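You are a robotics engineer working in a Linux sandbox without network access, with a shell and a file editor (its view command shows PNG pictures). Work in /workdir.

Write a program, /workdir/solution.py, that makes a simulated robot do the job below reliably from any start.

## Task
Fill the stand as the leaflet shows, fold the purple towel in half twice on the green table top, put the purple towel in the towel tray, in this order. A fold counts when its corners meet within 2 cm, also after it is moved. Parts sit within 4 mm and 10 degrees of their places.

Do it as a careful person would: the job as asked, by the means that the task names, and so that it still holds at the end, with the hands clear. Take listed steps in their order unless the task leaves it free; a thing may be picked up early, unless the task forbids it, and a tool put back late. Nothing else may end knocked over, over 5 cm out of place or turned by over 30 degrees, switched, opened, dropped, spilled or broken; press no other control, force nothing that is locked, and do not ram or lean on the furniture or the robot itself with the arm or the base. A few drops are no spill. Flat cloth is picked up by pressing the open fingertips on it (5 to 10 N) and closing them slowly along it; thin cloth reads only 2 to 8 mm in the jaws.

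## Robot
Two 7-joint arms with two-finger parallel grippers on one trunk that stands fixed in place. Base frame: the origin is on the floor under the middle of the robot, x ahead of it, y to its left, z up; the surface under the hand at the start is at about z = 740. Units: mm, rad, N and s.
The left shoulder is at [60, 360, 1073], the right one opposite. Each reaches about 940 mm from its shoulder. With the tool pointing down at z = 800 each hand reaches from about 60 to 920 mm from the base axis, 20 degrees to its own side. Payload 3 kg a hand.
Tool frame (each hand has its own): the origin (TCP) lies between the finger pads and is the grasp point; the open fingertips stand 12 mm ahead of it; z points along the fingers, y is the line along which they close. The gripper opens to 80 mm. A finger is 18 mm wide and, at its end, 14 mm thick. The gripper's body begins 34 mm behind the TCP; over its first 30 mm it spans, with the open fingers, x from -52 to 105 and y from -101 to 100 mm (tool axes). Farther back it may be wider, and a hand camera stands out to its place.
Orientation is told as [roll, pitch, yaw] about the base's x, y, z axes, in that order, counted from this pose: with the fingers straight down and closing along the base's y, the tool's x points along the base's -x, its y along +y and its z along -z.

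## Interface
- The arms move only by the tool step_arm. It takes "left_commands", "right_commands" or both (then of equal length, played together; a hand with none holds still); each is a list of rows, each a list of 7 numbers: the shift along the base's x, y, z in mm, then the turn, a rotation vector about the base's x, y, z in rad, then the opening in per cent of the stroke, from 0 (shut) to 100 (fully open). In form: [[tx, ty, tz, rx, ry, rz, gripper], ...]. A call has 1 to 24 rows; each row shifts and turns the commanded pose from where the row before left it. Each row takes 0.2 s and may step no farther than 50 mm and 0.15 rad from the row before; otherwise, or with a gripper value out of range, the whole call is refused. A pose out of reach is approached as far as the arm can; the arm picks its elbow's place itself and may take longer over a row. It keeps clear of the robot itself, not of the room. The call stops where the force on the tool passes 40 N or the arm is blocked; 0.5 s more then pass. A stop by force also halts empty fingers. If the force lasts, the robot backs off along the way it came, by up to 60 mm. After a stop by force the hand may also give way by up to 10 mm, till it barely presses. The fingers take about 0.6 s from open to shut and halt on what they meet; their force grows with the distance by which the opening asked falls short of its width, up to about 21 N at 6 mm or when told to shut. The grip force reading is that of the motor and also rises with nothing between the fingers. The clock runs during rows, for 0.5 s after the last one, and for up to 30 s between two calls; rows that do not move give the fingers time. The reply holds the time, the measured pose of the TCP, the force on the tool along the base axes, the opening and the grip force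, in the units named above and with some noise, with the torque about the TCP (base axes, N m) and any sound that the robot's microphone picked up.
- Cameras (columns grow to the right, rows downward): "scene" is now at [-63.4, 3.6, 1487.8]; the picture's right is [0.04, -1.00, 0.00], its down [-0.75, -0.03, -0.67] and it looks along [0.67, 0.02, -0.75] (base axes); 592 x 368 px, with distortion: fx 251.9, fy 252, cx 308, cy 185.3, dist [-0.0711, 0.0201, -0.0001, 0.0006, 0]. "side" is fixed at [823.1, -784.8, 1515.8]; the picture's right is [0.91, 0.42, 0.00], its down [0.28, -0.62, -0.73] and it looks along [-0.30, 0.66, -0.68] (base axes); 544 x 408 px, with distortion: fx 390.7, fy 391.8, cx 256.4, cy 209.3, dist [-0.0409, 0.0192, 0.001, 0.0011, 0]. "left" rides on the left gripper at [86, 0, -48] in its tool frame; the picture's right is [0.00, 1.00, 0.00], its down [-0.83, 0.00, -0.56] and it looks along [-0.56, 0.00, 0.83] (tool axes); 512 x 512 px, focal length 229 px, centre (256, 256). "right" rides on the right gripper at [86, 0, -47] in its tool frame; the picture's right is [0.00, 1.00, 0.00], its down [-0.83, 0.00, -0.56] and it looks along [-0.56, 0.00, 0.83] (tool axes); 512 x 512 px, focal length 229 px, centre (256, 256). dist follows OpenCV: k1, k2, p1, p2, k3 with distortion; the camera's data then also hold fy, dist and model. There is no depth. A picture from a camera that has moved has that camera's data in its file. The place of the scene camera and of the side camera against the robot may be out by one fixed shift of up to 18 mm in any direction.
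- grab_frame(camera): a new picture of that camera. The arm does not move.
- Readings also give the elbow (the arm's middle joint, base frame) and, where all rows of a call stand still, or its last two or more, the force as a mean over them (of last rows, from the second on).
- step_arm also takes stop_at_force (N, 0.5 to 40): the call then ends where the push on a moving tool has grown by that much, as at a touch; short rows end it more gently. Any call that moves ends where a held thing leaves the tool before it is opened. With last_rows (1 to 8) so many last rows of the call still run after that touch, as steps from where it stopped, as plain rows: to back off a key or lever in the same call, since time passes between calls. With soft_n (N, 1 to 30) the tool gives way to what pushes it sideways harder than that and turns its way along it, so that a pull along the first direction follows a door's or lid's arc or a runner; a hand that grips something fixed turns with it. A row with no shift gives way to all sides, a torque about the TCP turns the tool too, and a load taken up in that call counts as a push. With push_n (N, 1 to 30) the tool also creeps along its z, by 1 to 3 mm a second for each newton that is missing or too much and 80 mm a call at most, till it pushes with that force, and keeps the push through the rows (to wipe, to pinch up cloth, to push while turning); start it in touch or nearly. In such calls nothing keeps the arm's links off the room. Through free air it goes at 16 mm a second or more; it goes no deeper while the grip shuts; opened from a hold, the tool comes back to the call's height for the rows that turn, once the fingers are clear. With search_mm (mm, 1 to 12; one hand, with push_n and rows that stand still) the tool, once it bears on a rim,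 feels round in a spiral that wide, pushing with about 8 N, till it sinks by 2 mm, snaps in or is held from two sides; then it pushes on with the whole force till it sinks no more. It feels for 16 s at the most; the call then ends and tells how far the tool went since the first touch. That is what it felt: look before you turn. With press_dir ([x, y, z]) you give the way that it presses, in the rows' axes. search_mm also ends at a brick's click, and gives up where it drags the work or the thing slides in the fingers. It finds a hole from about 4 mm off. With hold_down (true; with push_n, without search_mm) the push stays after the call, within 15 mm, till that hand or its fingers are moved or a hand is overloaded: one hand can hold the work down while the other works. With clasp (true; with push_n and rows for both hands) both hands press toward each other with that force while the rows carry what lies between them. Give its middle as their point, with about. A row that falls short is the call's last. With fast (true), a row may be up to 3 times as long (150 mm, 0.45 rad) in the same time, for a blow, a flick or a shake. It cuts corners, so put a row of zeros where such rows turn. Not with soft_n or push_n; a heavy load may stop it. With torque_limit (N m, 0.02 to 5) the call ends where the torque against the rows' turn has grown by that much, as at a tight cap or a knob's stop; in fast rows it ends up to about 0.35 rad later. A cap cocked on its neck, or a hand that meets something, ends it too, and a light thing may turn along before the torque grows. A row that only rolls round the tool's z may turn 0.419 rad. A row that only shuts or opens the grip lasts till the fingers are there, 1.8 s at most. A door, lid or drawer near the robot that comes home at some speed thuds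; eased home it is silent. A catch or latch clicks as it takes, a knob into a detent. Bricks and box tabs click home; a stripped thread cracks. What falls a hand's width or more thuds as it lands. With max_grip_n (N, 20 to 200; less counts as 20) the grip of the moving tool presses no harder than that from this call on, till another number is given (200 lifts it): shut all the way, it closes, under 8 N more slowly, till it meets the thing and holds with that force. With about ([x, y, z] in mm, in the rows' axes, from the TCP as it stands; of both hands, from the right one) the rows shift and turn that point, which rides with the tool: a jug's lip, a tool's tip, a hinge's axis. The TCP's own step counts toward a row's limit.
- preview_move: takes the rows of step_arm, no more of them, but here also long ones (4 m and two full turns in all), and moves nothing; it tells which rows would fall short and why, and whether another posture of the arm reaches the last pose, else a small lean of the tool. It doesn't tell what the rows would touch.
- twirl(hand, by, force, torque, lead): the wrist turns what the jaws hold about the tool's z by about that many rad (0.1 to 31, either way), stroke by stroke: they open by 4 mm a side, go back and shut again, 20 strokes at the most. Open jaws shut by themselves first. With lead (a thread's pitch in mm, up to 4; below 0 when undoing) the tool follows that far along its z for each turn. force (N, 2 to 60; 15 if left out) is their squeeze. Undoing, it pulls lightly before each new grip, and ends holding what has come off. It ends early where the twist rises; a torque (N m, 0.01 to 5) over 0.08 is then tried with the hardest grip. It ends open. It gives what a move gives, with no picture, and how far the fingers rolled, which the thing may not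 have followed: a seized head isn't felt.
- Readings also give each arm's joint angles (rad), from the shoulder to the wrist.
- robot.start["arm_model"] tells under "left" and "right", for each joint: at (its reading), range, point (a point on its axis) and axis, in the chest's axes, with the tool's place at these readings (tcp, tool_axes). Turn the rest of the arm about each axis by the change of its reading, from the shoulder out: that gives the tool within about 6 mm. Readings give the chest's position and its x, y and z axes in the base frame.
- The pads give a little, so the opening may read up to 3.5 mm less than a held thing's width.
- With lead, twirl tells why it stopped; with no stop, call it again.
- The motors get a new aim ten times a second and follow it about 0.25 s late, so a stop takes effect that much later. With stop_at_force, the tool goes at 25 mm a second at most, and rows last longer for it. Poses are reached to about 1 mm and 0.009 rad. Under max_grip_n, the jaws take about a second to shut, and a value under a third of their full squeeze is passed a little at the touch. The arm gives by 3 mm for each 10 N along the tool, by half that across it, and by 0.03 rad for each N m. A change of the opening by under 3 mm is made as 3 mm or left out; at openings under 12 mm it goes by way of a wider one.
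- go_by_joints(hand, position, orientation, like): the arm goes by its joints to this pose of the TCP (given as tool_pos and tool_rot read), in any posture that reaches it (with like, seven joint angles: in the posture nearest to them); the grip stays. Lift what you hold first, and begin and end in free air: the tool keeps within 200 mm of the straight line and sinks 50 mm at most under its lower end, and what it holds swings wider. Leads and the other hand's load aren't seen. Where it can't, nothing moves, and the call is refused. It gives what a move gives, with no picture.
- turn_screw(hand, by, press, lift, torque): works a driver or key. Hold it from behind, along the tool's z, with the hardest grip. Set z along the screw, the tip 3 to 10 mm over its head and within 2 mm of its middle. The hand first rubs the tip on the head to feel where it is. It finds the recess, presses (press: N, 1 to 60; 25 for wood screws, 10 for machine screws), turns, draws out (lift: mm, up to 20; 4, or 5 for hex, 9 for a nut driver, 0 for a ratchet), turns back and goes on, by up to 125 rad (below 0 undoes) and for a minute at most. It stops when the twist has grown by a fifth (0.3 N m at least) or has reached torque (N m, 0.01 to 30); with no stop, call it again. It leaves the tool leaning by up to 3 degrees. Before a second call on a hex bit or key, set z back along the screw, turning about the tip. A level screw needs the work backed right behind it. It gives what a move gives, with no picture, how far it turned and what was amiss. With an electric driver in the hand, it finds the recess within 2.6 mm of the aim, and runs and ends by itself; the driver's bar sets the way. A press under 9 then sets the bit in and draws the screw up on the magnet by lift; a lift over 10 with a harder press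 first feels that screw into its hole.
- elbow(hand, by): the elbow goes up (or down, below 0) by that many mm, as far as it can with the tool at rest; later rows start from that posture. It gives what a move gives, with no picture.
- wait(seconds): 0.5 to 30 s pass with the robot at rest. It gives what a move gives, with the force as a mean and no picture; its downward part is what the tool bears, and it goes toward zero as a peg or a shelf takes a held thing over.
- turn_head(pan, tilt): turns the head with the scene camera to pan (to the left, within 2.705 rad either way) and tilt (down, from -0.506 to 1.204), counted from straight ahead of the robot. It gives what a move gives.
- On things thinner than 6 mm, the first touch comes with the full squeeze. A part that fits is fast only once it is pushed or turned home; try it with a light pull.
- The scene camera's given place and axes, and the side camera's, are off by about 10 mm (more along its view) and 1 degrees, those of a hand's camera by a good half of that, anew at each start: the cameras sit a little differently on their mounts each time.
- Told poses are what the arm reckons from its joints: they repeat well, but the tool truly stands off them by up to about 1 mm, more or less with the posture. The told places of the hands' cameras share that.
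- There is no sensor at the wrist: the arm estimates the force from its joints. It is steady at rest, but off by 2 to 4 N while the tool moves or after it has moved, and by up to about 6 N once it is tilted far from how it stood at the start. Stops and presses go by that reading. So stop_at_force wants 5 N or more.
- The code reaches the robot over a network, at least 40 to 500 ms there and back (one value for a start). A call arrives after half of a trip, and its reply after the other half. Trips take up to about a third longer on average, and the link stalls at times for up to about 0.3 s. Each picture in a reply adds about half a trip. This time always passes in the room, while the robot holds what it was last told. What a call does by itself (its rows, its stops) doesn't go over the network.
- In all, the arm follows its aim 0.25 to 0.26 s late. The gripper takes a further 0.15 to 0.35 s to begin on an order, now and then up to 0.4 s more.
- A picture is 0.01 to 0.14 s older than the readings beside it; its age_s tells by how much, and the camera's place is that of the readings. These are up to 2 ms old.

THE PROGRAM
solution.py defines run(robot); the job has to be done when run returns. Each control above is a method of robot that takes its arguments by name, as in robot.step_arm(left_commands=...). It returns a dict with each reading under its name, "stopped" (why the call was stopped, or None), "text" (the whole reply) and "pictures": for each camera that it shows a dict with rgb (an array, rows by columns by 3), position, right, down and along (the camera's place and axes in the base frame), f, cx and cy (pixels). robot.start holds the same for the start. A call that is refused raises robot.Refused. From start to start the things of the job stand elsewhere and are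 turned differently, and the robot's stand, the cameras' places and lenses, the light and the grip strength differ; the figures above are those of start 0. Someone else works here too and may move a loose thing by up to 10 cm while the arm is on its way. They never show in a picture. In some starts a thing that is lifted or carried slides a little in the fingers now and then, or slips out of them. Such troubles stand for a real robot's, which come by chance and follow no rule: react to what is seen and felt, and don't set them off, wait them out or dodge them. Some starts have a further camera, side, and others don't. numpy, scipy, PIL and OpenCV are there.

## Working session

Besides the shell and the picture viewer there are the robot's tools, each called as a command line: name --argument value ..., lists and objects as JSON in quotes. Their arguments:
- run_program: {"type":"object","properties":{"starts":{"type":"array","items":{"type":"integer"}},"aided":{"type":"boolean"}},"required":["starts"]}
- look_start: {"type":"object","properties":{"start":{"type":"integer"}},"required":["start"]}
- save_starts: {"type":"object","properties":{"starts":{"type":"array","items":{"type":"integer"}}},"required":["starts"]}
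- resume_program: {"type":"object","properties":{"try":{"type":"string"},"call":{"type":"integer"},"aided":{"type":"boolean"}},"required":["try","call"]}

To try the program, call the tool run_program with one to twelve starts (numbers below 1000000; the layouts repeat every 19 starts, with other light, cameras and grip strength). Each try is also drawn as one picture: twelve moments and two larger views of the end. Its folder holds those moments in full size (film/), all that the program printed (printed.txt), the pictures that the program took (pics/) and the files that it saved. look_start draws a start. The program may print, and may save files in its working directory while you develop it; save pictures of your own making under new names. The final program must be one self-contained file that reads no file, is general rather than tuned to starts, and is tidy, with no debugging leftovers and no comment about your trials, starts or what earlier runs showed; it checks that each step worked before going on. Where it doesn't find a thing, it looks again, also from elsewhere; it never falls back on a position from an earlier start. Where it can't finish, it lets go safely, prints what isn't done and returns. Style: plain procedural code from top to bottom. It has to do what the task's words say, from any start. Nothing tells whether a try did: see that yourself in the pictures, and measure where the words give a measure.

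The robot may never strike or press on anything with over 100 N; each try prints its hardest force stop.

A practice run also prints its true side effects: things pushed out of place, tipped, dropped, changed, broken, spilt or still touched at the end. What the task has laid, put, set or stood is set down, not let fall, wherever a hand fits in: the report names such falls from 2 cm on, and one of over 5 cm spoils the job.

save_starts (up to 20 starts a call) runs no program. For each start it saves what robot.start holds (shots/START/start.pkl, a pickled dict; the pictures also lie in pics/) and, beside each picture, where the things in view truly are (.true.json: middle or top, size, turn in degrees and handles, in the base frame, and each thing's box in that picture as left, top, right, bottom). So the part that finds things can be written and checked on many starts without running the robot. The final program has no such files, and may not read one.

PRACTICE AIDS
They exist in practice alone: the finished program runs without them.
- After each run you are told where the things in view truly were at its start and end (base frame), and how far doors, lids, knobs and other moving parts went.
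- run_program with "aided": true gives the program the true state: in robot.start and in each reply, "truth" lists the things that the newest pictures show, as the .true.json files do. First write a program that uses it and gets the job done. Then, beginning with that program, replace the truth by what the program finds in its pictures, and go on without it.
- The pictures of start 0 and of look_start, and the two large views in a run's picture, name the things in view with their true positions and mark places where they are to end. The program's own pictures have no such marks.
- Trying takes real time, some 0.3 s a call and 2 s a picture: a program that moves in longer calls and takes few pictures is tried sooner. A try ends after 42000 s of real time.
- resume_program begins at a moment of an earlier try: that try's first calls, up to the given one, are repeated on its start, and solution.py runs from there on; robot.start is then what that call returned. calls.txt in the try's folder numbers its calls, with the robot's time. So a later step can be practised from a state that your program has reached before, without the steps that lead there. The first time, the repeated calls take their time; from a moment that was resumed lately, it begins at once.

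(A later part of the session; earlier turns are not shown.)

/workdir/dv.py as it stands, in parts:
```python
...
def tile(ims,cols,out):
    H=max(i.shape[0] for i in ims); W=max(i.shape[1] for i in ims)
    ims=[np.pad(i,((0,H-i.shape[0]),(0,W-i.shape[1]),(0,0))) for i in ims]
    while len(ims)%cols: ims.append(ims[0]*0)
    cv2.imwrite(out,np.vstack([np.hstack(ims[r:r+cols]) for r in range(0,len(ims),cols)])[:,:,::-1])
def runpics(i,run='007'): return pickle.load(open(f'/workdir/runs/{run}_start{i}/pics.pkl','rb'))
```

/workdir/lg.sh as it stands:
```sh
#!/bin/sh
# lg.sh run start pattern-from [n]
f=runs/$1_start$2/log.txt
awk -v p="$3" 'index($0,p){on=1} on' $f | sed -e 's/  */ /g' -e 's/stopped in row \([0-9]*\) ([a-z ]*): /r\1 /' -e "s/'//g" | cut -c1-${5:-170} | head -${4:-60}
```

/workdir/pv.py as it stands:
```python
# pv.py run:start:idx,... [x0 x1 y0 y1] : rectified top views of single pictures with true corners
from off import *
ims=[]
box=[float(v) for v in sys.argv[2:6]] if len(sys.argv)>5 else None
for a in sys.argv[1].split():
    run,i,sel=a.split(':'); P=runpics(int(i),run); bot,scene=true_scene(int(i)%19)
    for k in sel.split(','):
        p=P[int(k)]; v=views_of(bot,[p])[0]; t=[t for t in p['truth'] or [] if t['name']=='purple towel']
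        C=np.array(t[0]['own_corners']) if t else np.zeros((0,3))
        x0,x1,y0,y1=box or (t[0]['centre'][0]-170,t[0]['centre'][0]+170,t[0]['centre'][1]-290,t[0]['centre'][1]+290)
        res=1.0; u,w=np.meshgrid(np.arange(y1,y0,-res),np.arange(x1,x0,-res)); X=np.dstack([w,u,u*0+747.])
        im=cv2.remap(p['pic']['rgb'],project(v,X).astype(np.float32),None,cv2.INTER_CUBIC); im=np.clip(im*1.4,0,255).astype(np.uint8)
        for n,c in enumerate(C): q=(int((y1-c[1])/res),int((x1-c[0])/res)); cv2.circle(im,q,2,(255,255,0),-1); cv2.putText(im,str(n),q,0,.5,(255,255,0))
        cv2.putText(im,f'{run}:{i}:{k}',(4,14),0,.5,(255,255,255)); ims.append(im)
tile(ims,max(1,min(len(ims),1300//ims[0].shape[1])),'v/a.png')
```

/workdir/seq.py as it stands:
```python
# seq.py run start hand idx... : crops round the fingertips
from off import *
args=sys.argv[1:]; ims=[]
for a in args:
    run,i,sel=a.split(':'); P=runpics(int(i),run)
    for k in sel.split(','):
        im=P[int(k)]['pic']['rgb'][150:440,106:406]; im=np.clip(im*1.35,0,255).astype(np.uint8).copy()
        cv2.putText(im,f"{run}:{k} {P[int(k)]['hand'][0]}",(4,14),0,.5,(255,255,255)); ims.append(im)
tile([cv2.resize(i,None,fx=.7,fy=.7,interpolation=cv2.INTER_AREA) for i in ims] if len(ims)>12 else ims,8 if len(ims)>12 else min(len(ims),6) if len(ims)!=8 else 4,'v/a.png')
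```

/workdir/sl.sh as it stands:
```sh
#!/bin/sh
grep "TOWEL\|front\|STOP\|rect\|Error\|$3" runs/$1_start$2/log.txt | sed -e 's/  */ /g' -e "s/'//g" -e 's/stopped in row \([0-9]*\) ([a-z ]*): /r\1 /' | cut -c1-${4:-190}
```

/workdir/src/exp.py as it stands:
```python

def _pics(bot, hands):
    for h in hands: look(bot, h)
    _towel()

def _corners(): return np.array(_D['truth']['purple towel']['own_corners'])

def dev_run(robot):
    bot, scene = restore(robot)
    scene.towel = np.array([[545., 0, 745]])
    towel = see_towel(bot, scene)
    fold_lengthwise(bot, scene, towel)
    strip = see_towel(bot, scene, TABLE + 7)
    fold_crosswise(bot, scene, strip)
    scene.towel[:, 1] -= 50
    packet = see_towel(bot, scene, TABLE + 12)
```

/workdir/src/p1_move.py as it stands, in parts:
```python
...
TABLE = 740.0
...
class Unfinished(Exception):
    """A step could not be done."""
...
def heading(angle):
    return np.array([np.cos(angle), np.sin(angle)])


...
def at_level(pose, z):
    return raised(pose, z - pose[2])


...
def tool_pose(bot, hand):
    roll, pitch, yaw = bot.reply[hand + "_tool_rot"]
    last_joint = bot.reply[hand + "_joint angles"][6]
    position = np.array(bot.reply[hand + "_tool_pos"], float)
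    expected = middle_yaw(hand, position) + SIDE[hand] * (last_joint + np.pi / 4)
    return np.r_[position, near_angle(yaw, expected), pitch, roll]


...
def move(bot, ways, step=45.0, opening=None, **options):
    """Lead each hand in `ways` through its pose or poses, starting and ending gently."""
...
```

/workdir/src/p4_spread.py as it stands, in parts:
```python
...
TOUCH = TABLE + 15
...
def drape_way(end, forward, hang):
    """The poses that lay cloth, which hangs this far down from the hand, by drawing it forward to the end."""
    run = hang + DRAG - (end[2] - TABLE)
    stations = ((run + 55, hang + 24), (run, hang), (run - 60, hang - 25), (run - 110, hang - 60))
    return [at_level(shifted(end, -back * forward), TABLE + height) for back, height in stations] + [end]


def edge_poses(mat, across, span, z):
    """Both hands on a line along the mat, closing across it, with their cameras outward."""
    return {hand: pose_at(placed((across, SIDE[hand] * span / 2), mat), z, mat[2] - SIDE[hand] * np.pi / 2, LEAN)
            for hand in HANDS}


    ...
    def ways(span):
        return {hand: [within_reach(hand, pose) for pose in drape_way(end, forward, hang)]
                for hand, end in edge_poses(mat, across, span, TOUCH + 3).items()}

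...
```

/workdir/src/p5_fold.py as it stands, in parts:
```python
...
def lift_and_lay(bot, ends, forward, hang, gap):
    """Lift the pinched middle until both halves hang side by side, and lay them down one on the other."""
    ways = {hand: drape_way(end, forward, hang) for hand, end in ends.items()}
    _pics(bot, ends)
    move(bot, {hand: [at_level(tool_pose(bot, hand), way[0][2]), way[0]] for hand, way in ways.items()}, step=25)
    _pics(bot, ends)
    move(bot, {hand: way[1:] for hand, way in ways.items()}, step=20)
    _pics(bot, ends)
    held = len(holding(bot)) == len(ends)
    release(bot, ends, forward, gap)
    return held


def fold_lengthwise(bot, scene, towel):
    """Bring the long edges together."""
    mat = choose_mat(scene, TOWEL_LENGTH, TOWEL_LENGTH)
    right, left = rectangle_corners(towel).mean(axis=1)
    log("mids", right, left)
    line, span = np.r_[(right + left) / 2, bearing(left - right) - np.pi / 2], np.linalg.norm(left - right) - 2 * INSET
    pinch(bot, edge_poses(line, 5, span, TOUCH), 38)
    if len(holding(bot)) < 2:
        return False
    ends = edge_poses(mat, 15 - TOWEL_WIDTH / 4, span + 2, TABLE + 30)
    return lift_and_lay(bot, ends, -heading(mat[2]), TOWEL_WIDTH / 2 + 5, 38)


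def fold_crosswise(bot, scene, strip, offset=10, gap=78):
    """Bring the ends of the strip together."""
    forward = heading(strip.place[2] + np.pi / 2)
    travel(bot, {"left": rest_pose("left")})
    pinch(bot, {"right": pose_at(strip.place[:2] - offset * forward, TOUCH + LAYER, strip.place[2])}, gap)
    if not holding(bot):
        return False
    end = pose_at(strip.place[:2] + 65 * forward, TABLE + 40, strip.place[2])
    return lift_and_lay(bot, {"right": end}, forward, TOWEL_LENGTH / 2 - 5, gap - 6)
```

```bash
cd /workdir; ./sl.sh 022 2 "mids\|pic\| 1 r" 150 | grep -v "pic [0-9]* left"; python3 seq.py 022:2:3,5,7,10,11,12; cp v/a.png v/b.png; python3 pv.py "022:2:8,9,13,14"; python3 - <<'E'
import cv2,numpy as np
a,b=cv2.imread('/workdir/v/a.png'),cv2.imread('/workdir/v/b.png'); b=cv2.resize(b,None,fx=a.shape[1]/b.shape[1],fy=a.shape[1]/b.shape[1],interpolation=cv2.INTER_AREA); cv2.imwrite('/workdir/v/a.png',np.vstack([b,a]))
E
```

```text
[3] 307/5 pic 1 right
[3] 307/5 TOWEL [[395, -229, 744], [665, -226, 747], [660, 230, 743], [386, 216, 746]] open 0.99 top 747.0
[3] 307/5 rect [534. 0.64 0.01] [270.32 451.78] 8.2
[3] 307/5 mids [ 531.77 -226.36] [527.08 224.89]
[5] 314/24 . 8 {stop_at_force: 7, max_grip_n: 200} l [533.2, 202.5, 758.0] [-1.56 0.27 0. ] F[0.7, -2.0, 1.8] g37.7 r [537.1, -203.8, 758.8] [1.58 0.2
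[10] 325/103 pic 3 right
[10] 325/103 TOWEL [[417, -234, 744], [632, -225, 748], [645, 227, 743], [396, 220, 746]] open 0.9 top 764.0
[11] 326/112 . 16 l [532.9, 204.4, 802.2] [-1.56 0.28 0. ] F[-0.6, 0.1, -0.4] g0.0 r [536.5, -205.2, 804.9] [1.58 0.28 0. ] F[2.8, 0.2, 2.3] g4.6 STOP
[13] 326/117 pic 5 right
[13] 326/117 TOWEL [[428, -245, 744], [618, -238, 743], [660, 213, 743], [389, 209, 746]] open 0.92 top 804.0
[16] 332/161 pic 7 right
[16] 332/161 TOWEL [[579, -285, 743], [585, -225, 770], [648, 188, 743], [387, 103, 746]] open 0.65 top 785.0
[21] 339/191 pic 9 right
[21] 339/192 TOWEL [[579, -288, 743], [590, -227, 766], [648, 187, 743], [387, 104, 746]] open 0.67 top 775.0
[21] 339/192 rect [562.91 -32.66 0.25] [226.62 398.81] 98.9
[28] 360/342 pic 10 right
[28] 360/342 TOWEL [[577, -267, 749], [599, -191, 757], [648, 189, 743], [385, 109, 746]] open 0.64 top 777.0
[30] 365/399 pic 11 right
[30] 365/399 TOWEL [[616, -312, 743], [658, -308, 778], [665, -241, 751], [587, -211, 743]] open 0.16 top 994.0
[32] 370/451 pic 12 right
[32] 370/451 TOWEL [[604, -183, 743], [618, -149, 761], [629, -121, 743], [563, -130, 743]] open 0.25 top 803.0
[38] 380/488 pic 14 right
[38] 380/488 TOWEL [[601, -183, 743], [617, -148, 758], [629, -117, 743], [562, -128, 743]] open 0.26 top 805.0
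[38] 380/488 rect [579.18 -52.85 -0.27] [148.12 212.32] 25.8
```

View /workdir/v/a.png

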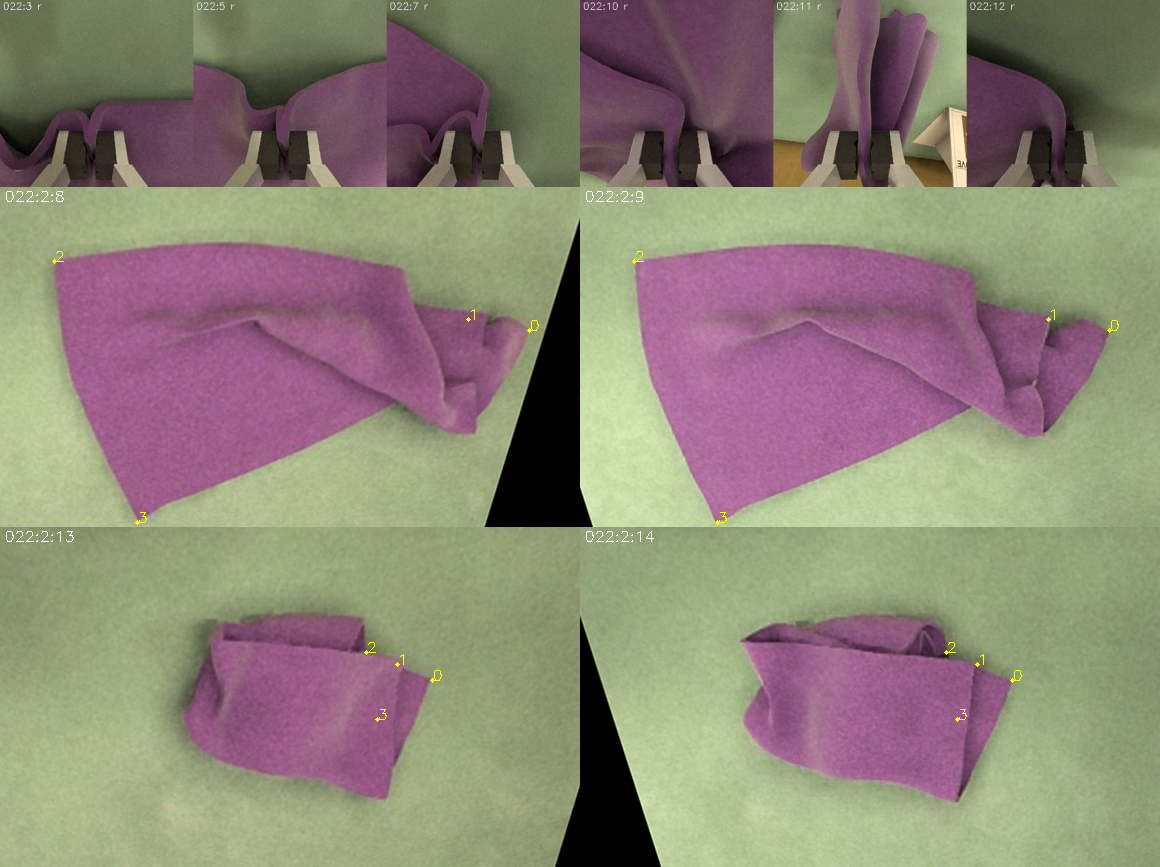

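```bash
cd /workdir && ./lg.sh 022 2 "mids" 16 230 | grep -v "pic\|TOWEL"; python3 - <<'E'
from dv import *
P=runpics(2,'022'); Q=runpics(2,'021')
ims=[np.clip(p['pic']['rgb'][200:460,56:456]*1.4,0,255).astype(np.uint8) for p in (P[2],P[3],P[4],Q[2],Q[3],Q[6],Q[7],Q[10],Q[11])]
tile(ims,3,'v/a.png')
E
```

```text
[3] 307/5 mids [ 531.77 -226.36] [527.08 224.89]
[3] 307/5 > pinch {left:[532.31 202.94 755. -1.56 0.28 0. ] right:[ 536.54 -204.31 755. 1.58 0.28 0. ]} 38
[4] 312/14 . 17 l [532.4, 202.4, 780.8] [-1.55 0.28 -0.01] F[1.4, -1.3, 1.0] g37.7 r [536.8, -203.4, 780.4] [1.58 0.28 0. ] F[-0.3, -0.3, 2.5] g38.0 
[5] 314/24 . 8 {stop_at_force: 7, max_grip_n: 200} l [533.2, 202.5, 758.0] [-1.56 0.27 0. ] F[0.7, -2.0, 1.8] g37.7 r [537.1, -203.8, 758.8] [1.58 0.28 0. ] F[-1.8, 0.5, 4.5] g38.0 STOP r8 the force on the tool changed by as much 
[6] 316/35 . 5 {push_n: 8} l [533.2, 203.1, 757.0] [-1.56 0.27 0. ] F[-0.4, -2.7, 7.0] g37.7 r [536.9, -204.1, 758.3] [ 1.58 0.27 -0. ] F[-0.4, 1.5, 7.6] g38.0 
[7] 324/90 . 10 {push_n: 8} l [533.3, 203.3, 757.2] [-1.56 0.27 0. ] F[1.5, -1.9, 7.1] g4.1 r [537.1, -204.0, 758.8] [ 1.58 0.28 -0. ] F[0.4, 0.9, 8.1] g4.6 
[8] 325/98 . 1 l [533.3, 203.2, 757.2] [-1.56 0.27 0. ] F[1.4, -1.9, 7.2] g4.1 r [537.1, -204.0, 758.8] [ 1.58 0.28 -0. ] F[0.3, 0.7, 8.1] g4.6 
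[8] 325/98 < pinch None
[11] 326/112 . 16 l [532.9, 204.4, 802.2] [-1.56 0.28 0. ] F[-0.6, 0.1, -0.4] g0.0 r [536.5, -205.2, 804.9] [1.58 0.28 0. ] F[2.8, 0.2, 2.3] g4.6 STOP r4 the held thing left the tool; the commanded pose is now the measured one
[14] 332/155 . 20 l [491.5, 205.0, 769.3] [-1.57 0.28 0. ] F[1.2, -0.3, 0.0] g0.0 r [491.0, -204.8, 770.1] [1.57 0.28 0. ] F[0.9, 0.6, 4.1] g4.6 
```

View /workdir/v/a.png

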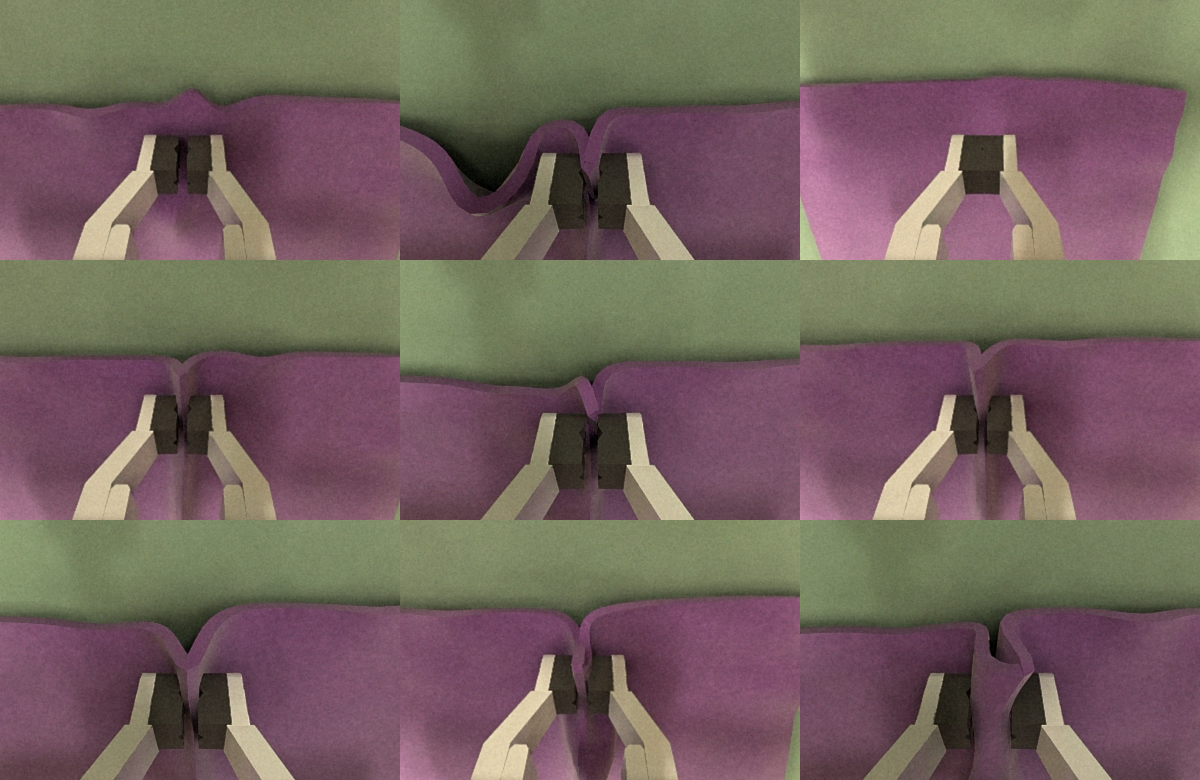

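```bash
cd /workdir && python3 - <<'E'
s=open('/workdir/src/p5_fold.py').read()
s=s.replace('''    ways = {hand: drape_way(end, forward, hang) for hand, end in ends.items()}
    _pics(bot, ends)
    move(bot, {hand: [at_level(tool_pose(bot, hand), way[0][2]), way[0]] for hand, way in ways.items()}, step=25)
    _pics(bot, ends)
''','''    ways = {hand: np.array(drape_way(end, forward, hang - 14)) for hand, end in ends.items()}
    for way in ways.values():
        way[:, 5] = -np.sign(heading(way[0, 3] + np.pi / 2) @ forward) * np.minimum((way[:, 2] - TABLE) / 82, 1.1)
        way[0, 2] += 8
    _pics(bot, ends)
    if not move(bot, {hand: [at_level(tool_pose(bot, hand), TABLE + hang + 25), way[0]] for hand, way in ways.items()}, step=25):
        raise Unfinished("lost")
    _pics(bot, ends)
''')
s=s.replace("edge_poses(line, 5, span, TOUCH), 38)","edge_poses(line, 0, span, TOUCH), 48)").replace("TABLE + 30)","TABLE + 40)").replace("TOWEL_WIDTH / 2 + 5, 38)","TOWEL_WIDTH / 2 + 5, 42)")
s=s.replace("offset=10, gap=78","offset=0, gap=78").replace("65 * forward, TABLE + 40","65 * forward, TABLE + 50")
open('/workdir/src/p5_fold.py','w').write(s)
E
./build.sh src/dev.py src/state.py src/exp.py; cat > fv.sh <<'E'
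#!/bin/sh
# fv.sh "run:start:closeups" "run:start:topviews"
cd /workdir; python3 seq.py $1; cp v/a.png v/b.png; python3 pv.py "$2"; python3 - <<'F'
import cv2,numpy as np
a,b=cv2.imread('/workdir/v/a.png'),cv2.imread('/workdir/v/b.png'); b=cv2.resize(b,None,fx=a.shape[1]/b.shape[1],fy=a.shape[1]/b.shape[1],interpolation=cv2.INTER_AREA); cv2.imwrite('/workdir/v/a.png',np.vstack([b,a]))
F
E
chmod +x fv.sh
```

```text
1513 solution.py
```

resume_program --try "020_start2" --call 162 --aided true

```text
start 2: the program ran to its end; ended at 383 s after 38 calls; force stops 0; side effects: none; picture: runs/023_start2/film.png
truly, at the start (base frame, mm): guest stand middle [627.0, 390.0, 751.0], turned 35.0 degrees; guest beaker middle [691.0, 15.0, 778.0], turned -153.0 degrees; small shampoo bottle middle [539.0, 35.0, 778.0], turned -157.0 degrees; small bath foam bottle middle [491.0, 101.0, 778.0], turned -105.0 degrees; small lotion bottle middle [565.0, 182.0, 778.0], turned -109.0 degrees; guest soap middle [444.0, 198.0, 751.0], turned 31.0 degrees; purple towel middle [632.0, -106.0, 763.0], its own corners [[521.0, -160.0, 743.0], [632.0, -199.0, 767.0], [789.0, -146.0, 743.0], [570.0, -166.0, 793.0]], 26% lying open; green table top top [715.0, -100.0, 740.0], turned -90.0 degrees; towel tray top [603.0, -534.0, 744.0], turned -117.0 degrees; towel tray middle [603.0, -534.0, 752.0], turned -117.0 degrees
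truly, at the end (base frame, mm): guest stand middle [628.0, 390.0, 751.0], turned 34.0 degrees; guest beaker middle [593.0, 443.0, 784.0], turned -118.0 degrees; small shampoo bottle middle [597.0, 360.0, 784.0], turned -167.0 degrees; small bath foam bottle middle [633.0, 384.0, 784.0], turned -114.0 degrees; small lotion bottle middle [668.0, 408.0, 784.0], turned -36.0 degrees; guest soap middle [667.0, 336.0, 757.0], turned 34.0 degrees; purple towel middle [559.0, -14.0, 752.0], its own corners [[626.0, -129.0, 751.0], [625.0, -121.0, 763.0], [627.0, -107.0, 743.0], [620.0, -124.0, 746.0]], 26% lying open; green table top top [715.0, -100.0, 740.0], turned -90.0 degrees; towel tray top [603.0, -534.0, 744.0], turned -117.0 degrees; guest stand leaflet middle [912.0, 212.0, 873.0], turned -97.0 degrees
```

```bash
cd /workdir; ./sl.sh 023 2 "mids\| 1 r\| 1 l" 150 | grep -v "stop_at"; ./fv.sh 023:2:2,3,5,7,10,11,12,6 "023:2:8,9,13,14"
```

```text
[3] 307/4 pic 1 right
[3] 307/4 TOWEL [[395, -229, 744], [665, -226, 747], [660, 230, 743], [386, 216, 746]] open 0.99 top 747.0
[3] 307/4 rect [534.11 0.77 0.01] [270.33 452.02] 8.3
[3] 307/5 mids [ 531.86 -226.34] [527.61 224.88]
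[10] 325/100 TOWEL [[415, -231, 744], [646, -225, 748], [641, 229, 743], [406, 224, 746]] open 0.91 top 759.0
[13] 330/135 TOWEL [[715, -227, 769], [734, -226, 776], [722, 227, 776], [713, 227, 768]] open 0.19 top 901.0
[16] 334/183 TOWEL [[609, -229, 743], [607, -227, 753], [611, 225, 749], [610, 226, 743]] open 0.5 top 783.0
[21] 342/208 TOWEL [[609, -229, 743], [607, -226, 753], [609, 225, 749], [609, 226, 743]] open 0.51 top 773.0
[21] 342/208 rect [551.53 0.99 0. ] [135.78 451.34] 12.2
[28] 363/360 TOWEL [[611, -200, 743], [609, -198, 753], [610, 199, 749], [610, 199, 743]] open 0.44 top 782.0
[30] 368/431 TOWEL [[622, -218, 776], [619, -233, 792], [621, -196, 777], [615, -206, 771]] open 0.09 top 990.0
[32] 373/486 TOWEL [[626, -136, 751], [625, -128, 763], [627, -114, 743], [620, -131, 746]] open 0.25 top 801.0
[38] 383/517 TOWEL [[626, -129, 751], [625, -121, 763], [627, -107, 743], [620, -124, 746]] open 0.26 top 775.0
[38] 383/517 rect [556.88 -15.58 0.02] [138.61 228.68] 10.9
```

View /workdir/v/a.png

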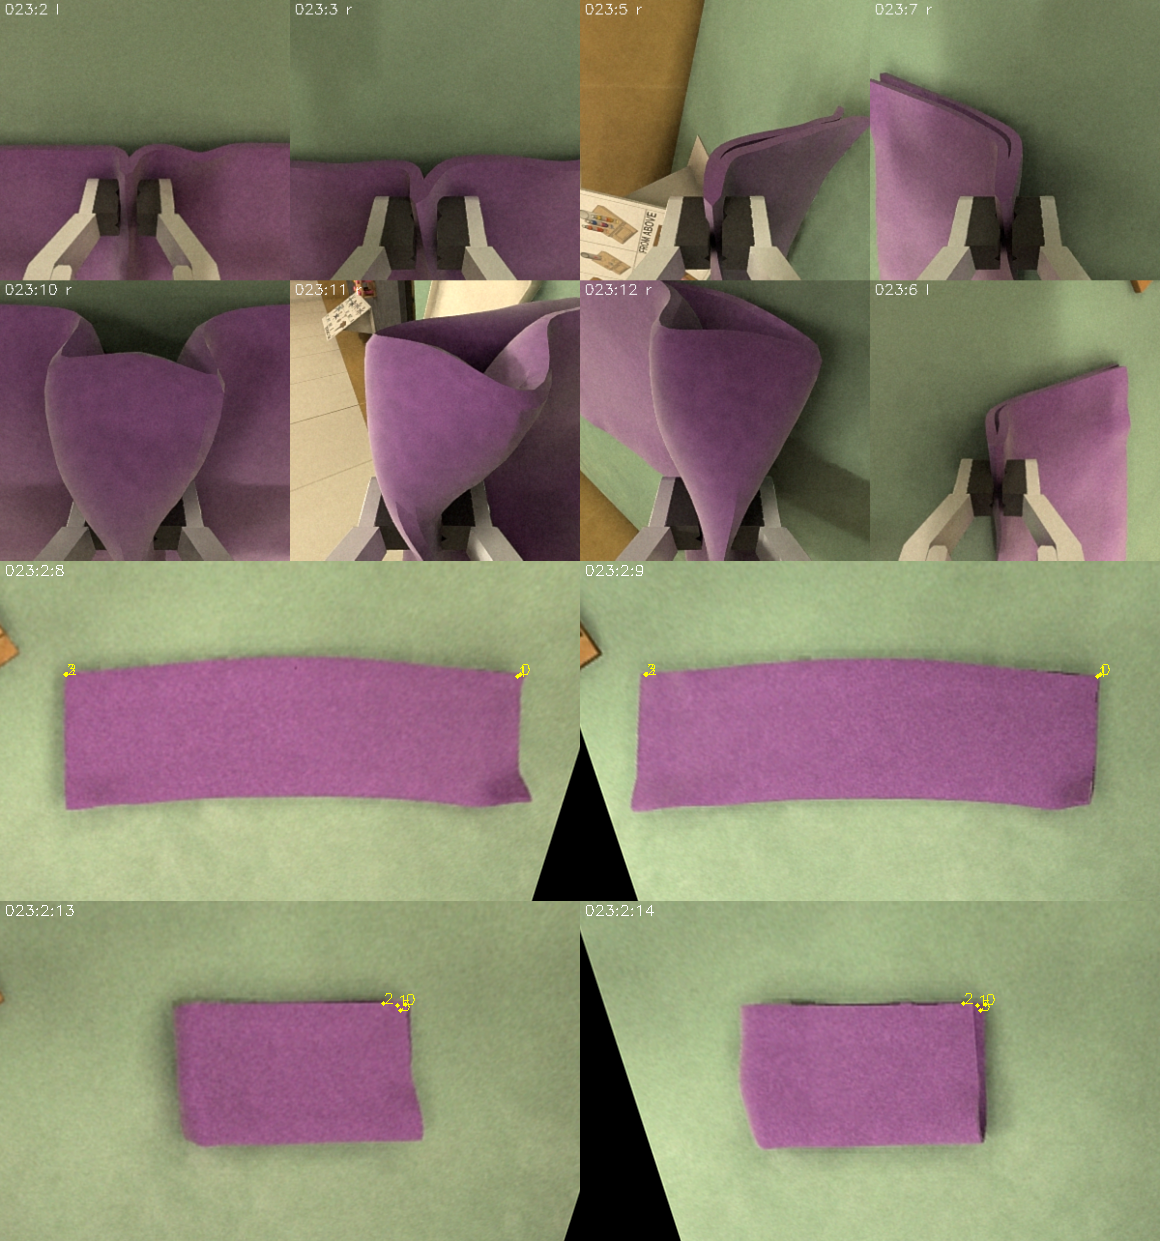

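```bash
cd /workdir && wc -l src/*.py && cat src/p1_move.py
```

```text
   99 src/dev.py
   16 src/exp.py
  224 src/p1_move.py
  335 src/p2_see.py
  396 src/p3_stand.py
  353 src/p4_spread.py
   55 src/p5_fold.py
   21 src/p9_run.py
   14 src/state.py
 1513 total
"""Fill the guest stand, fold the purple towel twice and lay it in the towel tray.

Lengths are in mm and angles in rad, in the robot's base frame. A tool pose is
[x, y, z, yaw, pitch, roll]; the place of a thing on the table is [x, y, yaw].
"""
from itertools import permutations
from types import SimpleNamespace

import cv2
import numpy as np
from scipy.ndimage import binary_dilation, binary_fill_holes, gaussian_filter1d, map_coordinates, minimum_filter1d
from scipy.optimize import least_squares
from scipy.spatial.transform import Rotation

TABLE = 740.0
HANDS = ("left", "right")
SIDE = {"left": 1, "right": -1}
OTHER = {"left": "right", "right": "left"}
TOOL_DOWN = np.diag([-1.0, 1.0, -1.0])
CAMERA_IN_TOOL = np.array([86.0, 0.0, -48.0])
STROKE = 80.0
TRAVEL = TABLE + 135


class Unfinished(Exception):
    """A step could not be done."""


# ---------------------------------------------------------------- geometry

def unit(vector):
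    return vector / max(np.linalg.norm(vector), 1e-9)


def heading(angle):
    return np.array([np.cos(angle), np.sin(angle)])


def bearing(vector):
    return float(np.arctan2(vector[1], vector[0]))


def near_angle(angle, reference, period=2 * np.pi):
    """The angle, shifted by whole periods to lie nearest to the reference."""
    return reference + (angle - reference + period / 2) % period - period / 2


def turned(points, yaw):
    """Points (2-D or 3-D) turned about the vertical."""
    points = np.array(points, float)
    cos, sin = np.cos(yaw), np.sin(yaw)
    points[..., :2] = points[..., :2] @ np.array([[cos, sin], [-sin, cos]])
    return points


def placed(points, place):
    """Points of a thing's own frame, in the base frame when it stands at the place."""
    points = turned(points, place[2])
    points[..., :2] += place[:2]
    return points


def at_height(points, z):
    points = np.asarray(points, float)
    return np.concatenate([points, np.full(points.shape[:-1] + (1,), z)], axis=-1)


def lattice(*axes):
    return np.stack(np.meshgrid(*axes, indexing="ij"), axis=-1).reshape(-1, len(axes)).astype(float)


def pose_at(xy, z, yaw, pitch=0.0, roll=0.0):
    return np.array([xy[0], xy[1], z, yaw, pitch, roll], float)


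def raised(pose, by):
    return pose + np.array([0, 0, by, 0, 0, 0])


def shifted(pose, by):
    return pose + np.r_[by, 0, 0, 0, 0]


def at_level(pose, z):
    return raised(pose, z - pose[2])


def tool_axes(pose):
    return Rotation.from_euler("xyz", pose[[5, 4, 3]]).as_matrix() @ TOOL_DOWN


# ---------------------------------------------------------------- the arms

def shoulder(hand):
    return np.array([60.0, 360.0 * SIDE[hand], 1073.0])


def middle_yaw(hand, xy):
    """The tool's yaw with the last joint in the middle of its range."""
    return bearing(xy[:2] - shoulder(hand)[:2]) - SIDE[hand] * np.pi / 4


def wrist_yaw(hand, xy, yaw):
    return near_angle(yaw, middle_yaw(hand, xy))


def reach_margin(hand, pose):
    """How far the wrist is from being stretched out or folded up; below 0 is out of reach."""
    along = tool_axes(pose)[:, 2]
    back = shoulder(hand) - (pose[:3] - 207 * along)
    distance = np.hypot(back @ along, np.linalg.norm(back - (back @ along) * along) - 88)
    return min(712 - distance, distance - 215)


def tool_pose(bot, hand):
    roll, pitch, yaw = bot.reply[hand + "_tool_rot"]
    last_joint = bot.reply[hand + "_joint angles"][6]
    position = np.array(bot.reply[hand + "_tool_pos"], float)
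    expected = middle_yaw(hand, position) + SIDE[hand] * (last_joint + np.pi / 4)
    return np.r_[position, near_angle(yaw, expected), pitch, roll]


def finger_gap(bot, hand):
    return bot.reply[hand + "_finger_gap"]


def rows_along(start, poses, openings):
    """The rows of step_arm that lead from the start through the poses."""
    rows = []
    for pose, opening in zip(poses, openings):
        turn = Rotation.from_matrix(tool_axes(pose) @ tool_axes(start).T).as_rotvec()
        rows.append([float(v) for v in (*(pose[:3] - start[:3]), *turn, 100 * opening / STROKE)])
        start = pose
    return rows


def send(bot, rows, **options):
    """Play each hand's rows; tells whether all of them ran."""
    count = len(next(iter(rows.values())))
    for hand in rows:
        bot.opening[hand] = rows[hand][-1][6] * STROKE / 100
    for first in range(0, count, 24):
        commands = {hand + "_commands": rows[hand][first:first + 24] for hand in rows}
        bot.reply = bot.robot.step_arm(**commands, **options)
        if bot.reply["stopped"]:
            return False
    return True


def move(bot, ways, step=45.0, opening=None, **options):
    """Lead each hand in `ways` through its pose or poses, starting and ending gently."""
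    ways = {hand: np.vstack([tool_pose(bot, hand), way]) for hand, way in ways.items()}
    legs = np.max([np.maximum(np.linalg.norm(np.diff(way[:, :3], axis=0), axis=1) / step,
                              np.linalg.norm(np.diff(way[:, 3:], axis=0), axis=1) / 0.125)
                   for way in ways.values()], axis=0)
    marks = np.r_[0, np.cumsum(legs + 1e-6)]
    if marks[-1] > 2.1:
        speeds = np.r_[0.35, 0.7, np.ones(int(np.ceil(marks[-1] - 2.1))), 0.7, 0.35]
    else:
        speeds = np.ones(int(np.ceil(marks[-1])))
    times = np.cumsum(speeds) / speeds.sum() * marks[-1]
    rows = {}
    for hand, way in ways.items():
        poses = np.array([np.interp(times, marks, column) for column in way.T]).T
        gap = bot.opening[hand] if opening is None else opening
        rows[hand] = rows_along(way[0], poses, [gap] * len(poses))
    return send(bot, rows, **options)


def set_fingers(bot, hands, openings, **options):
    rows = [[0.0] * 6 + [100 * float(opening) / STROKE] for opening in openings]
    return send(bot, {hand: rows for hand in hands}, **options)


def arrived(bot, hand, pose, within=4.0):
    now = tool_pose(bot, hand)
    return np.linalg.norm(now[:3] - pose[:3]) < within and np.abs(now[3:] - pose[3:]).max() < 0.05


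def can_follow(bot, hand, way):
    """Asks the robot whether the hand can go through the poses from where it is."""
    way = np.vstack([tool_pose(bot, hand), way])
    poses = [a + (b - a) * share for a, b in zip(way, way[1:]) for share in (0.34, 0.67, 1.0)]
    rows = rows_along(way[0], poses, [bot.opening[hand]] * len(poses))
    try:
        return "fall short" not in bot.robot.preview_move(**{hand + "_commands": rows})["text"]
    except bot.robot.Refused:
        return False


def straighten(bot, hand, pose):
    """Go by the joints to a pose in free air, with the elbow up and a little outward."""
    azimuth = bearing(pose[:2] - shoulder(hand)[:2])
    last_joint = SIDE[hand] * (pose[3] - azimuth)
    like = [-SIDE[hand] * azimuth, 0.2, 0.0, 1.9, 0.0, 1.1, float(np.clip(last_joint, -3.5, 2.0))]
    orientation = [float(pose[5]), float(pose[4]), near_angle(float(pose[3]), 0.0)]
    try:
        bot.reply = bot.robot.go_by_joints(hand=hand, position=[float(v) for v in pose[:3]],
                                           orientation=orientation, like=like)
    except bot.robot.Refused:
        return False
    return arrived(bot, hand, pose)


def rest_pose(hand):
    return pose_at((360, 540 * SIDE[hand]), 1090, 0.0)


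def travel(bot, goals, level=TRAVEL, opening=None):
    """Take empty hands up, across and down to their goals; a hand in the other's way goes first."""
    for hand in goals if len(goals) == 2 else ():
        if SIDE[hand] * (tool_pose(bot, hand)[1] - goals[OTHER[hand]][1]) < 200:
            travel(bot, {hand: at_level(goals[hand], max(goals[hand][2], level))}, level, opening)
    ways = {}
    for hand, goal in goals.items():
        now = tool_pose(bot, hand)
        ways[hand] = [at_level(now, max(now[2], level)), at_level(goal, max(goal[2], level)), goal]
    move(bot, ways, opening=opening)
    for hand, goal in goals.items():
        if not arrived(bot, hand, goal):
            move(bot, {hand: ways[hand][1:]})
    return all(arrived(bot, hand, goal) for hand, goal in goals.items())
```

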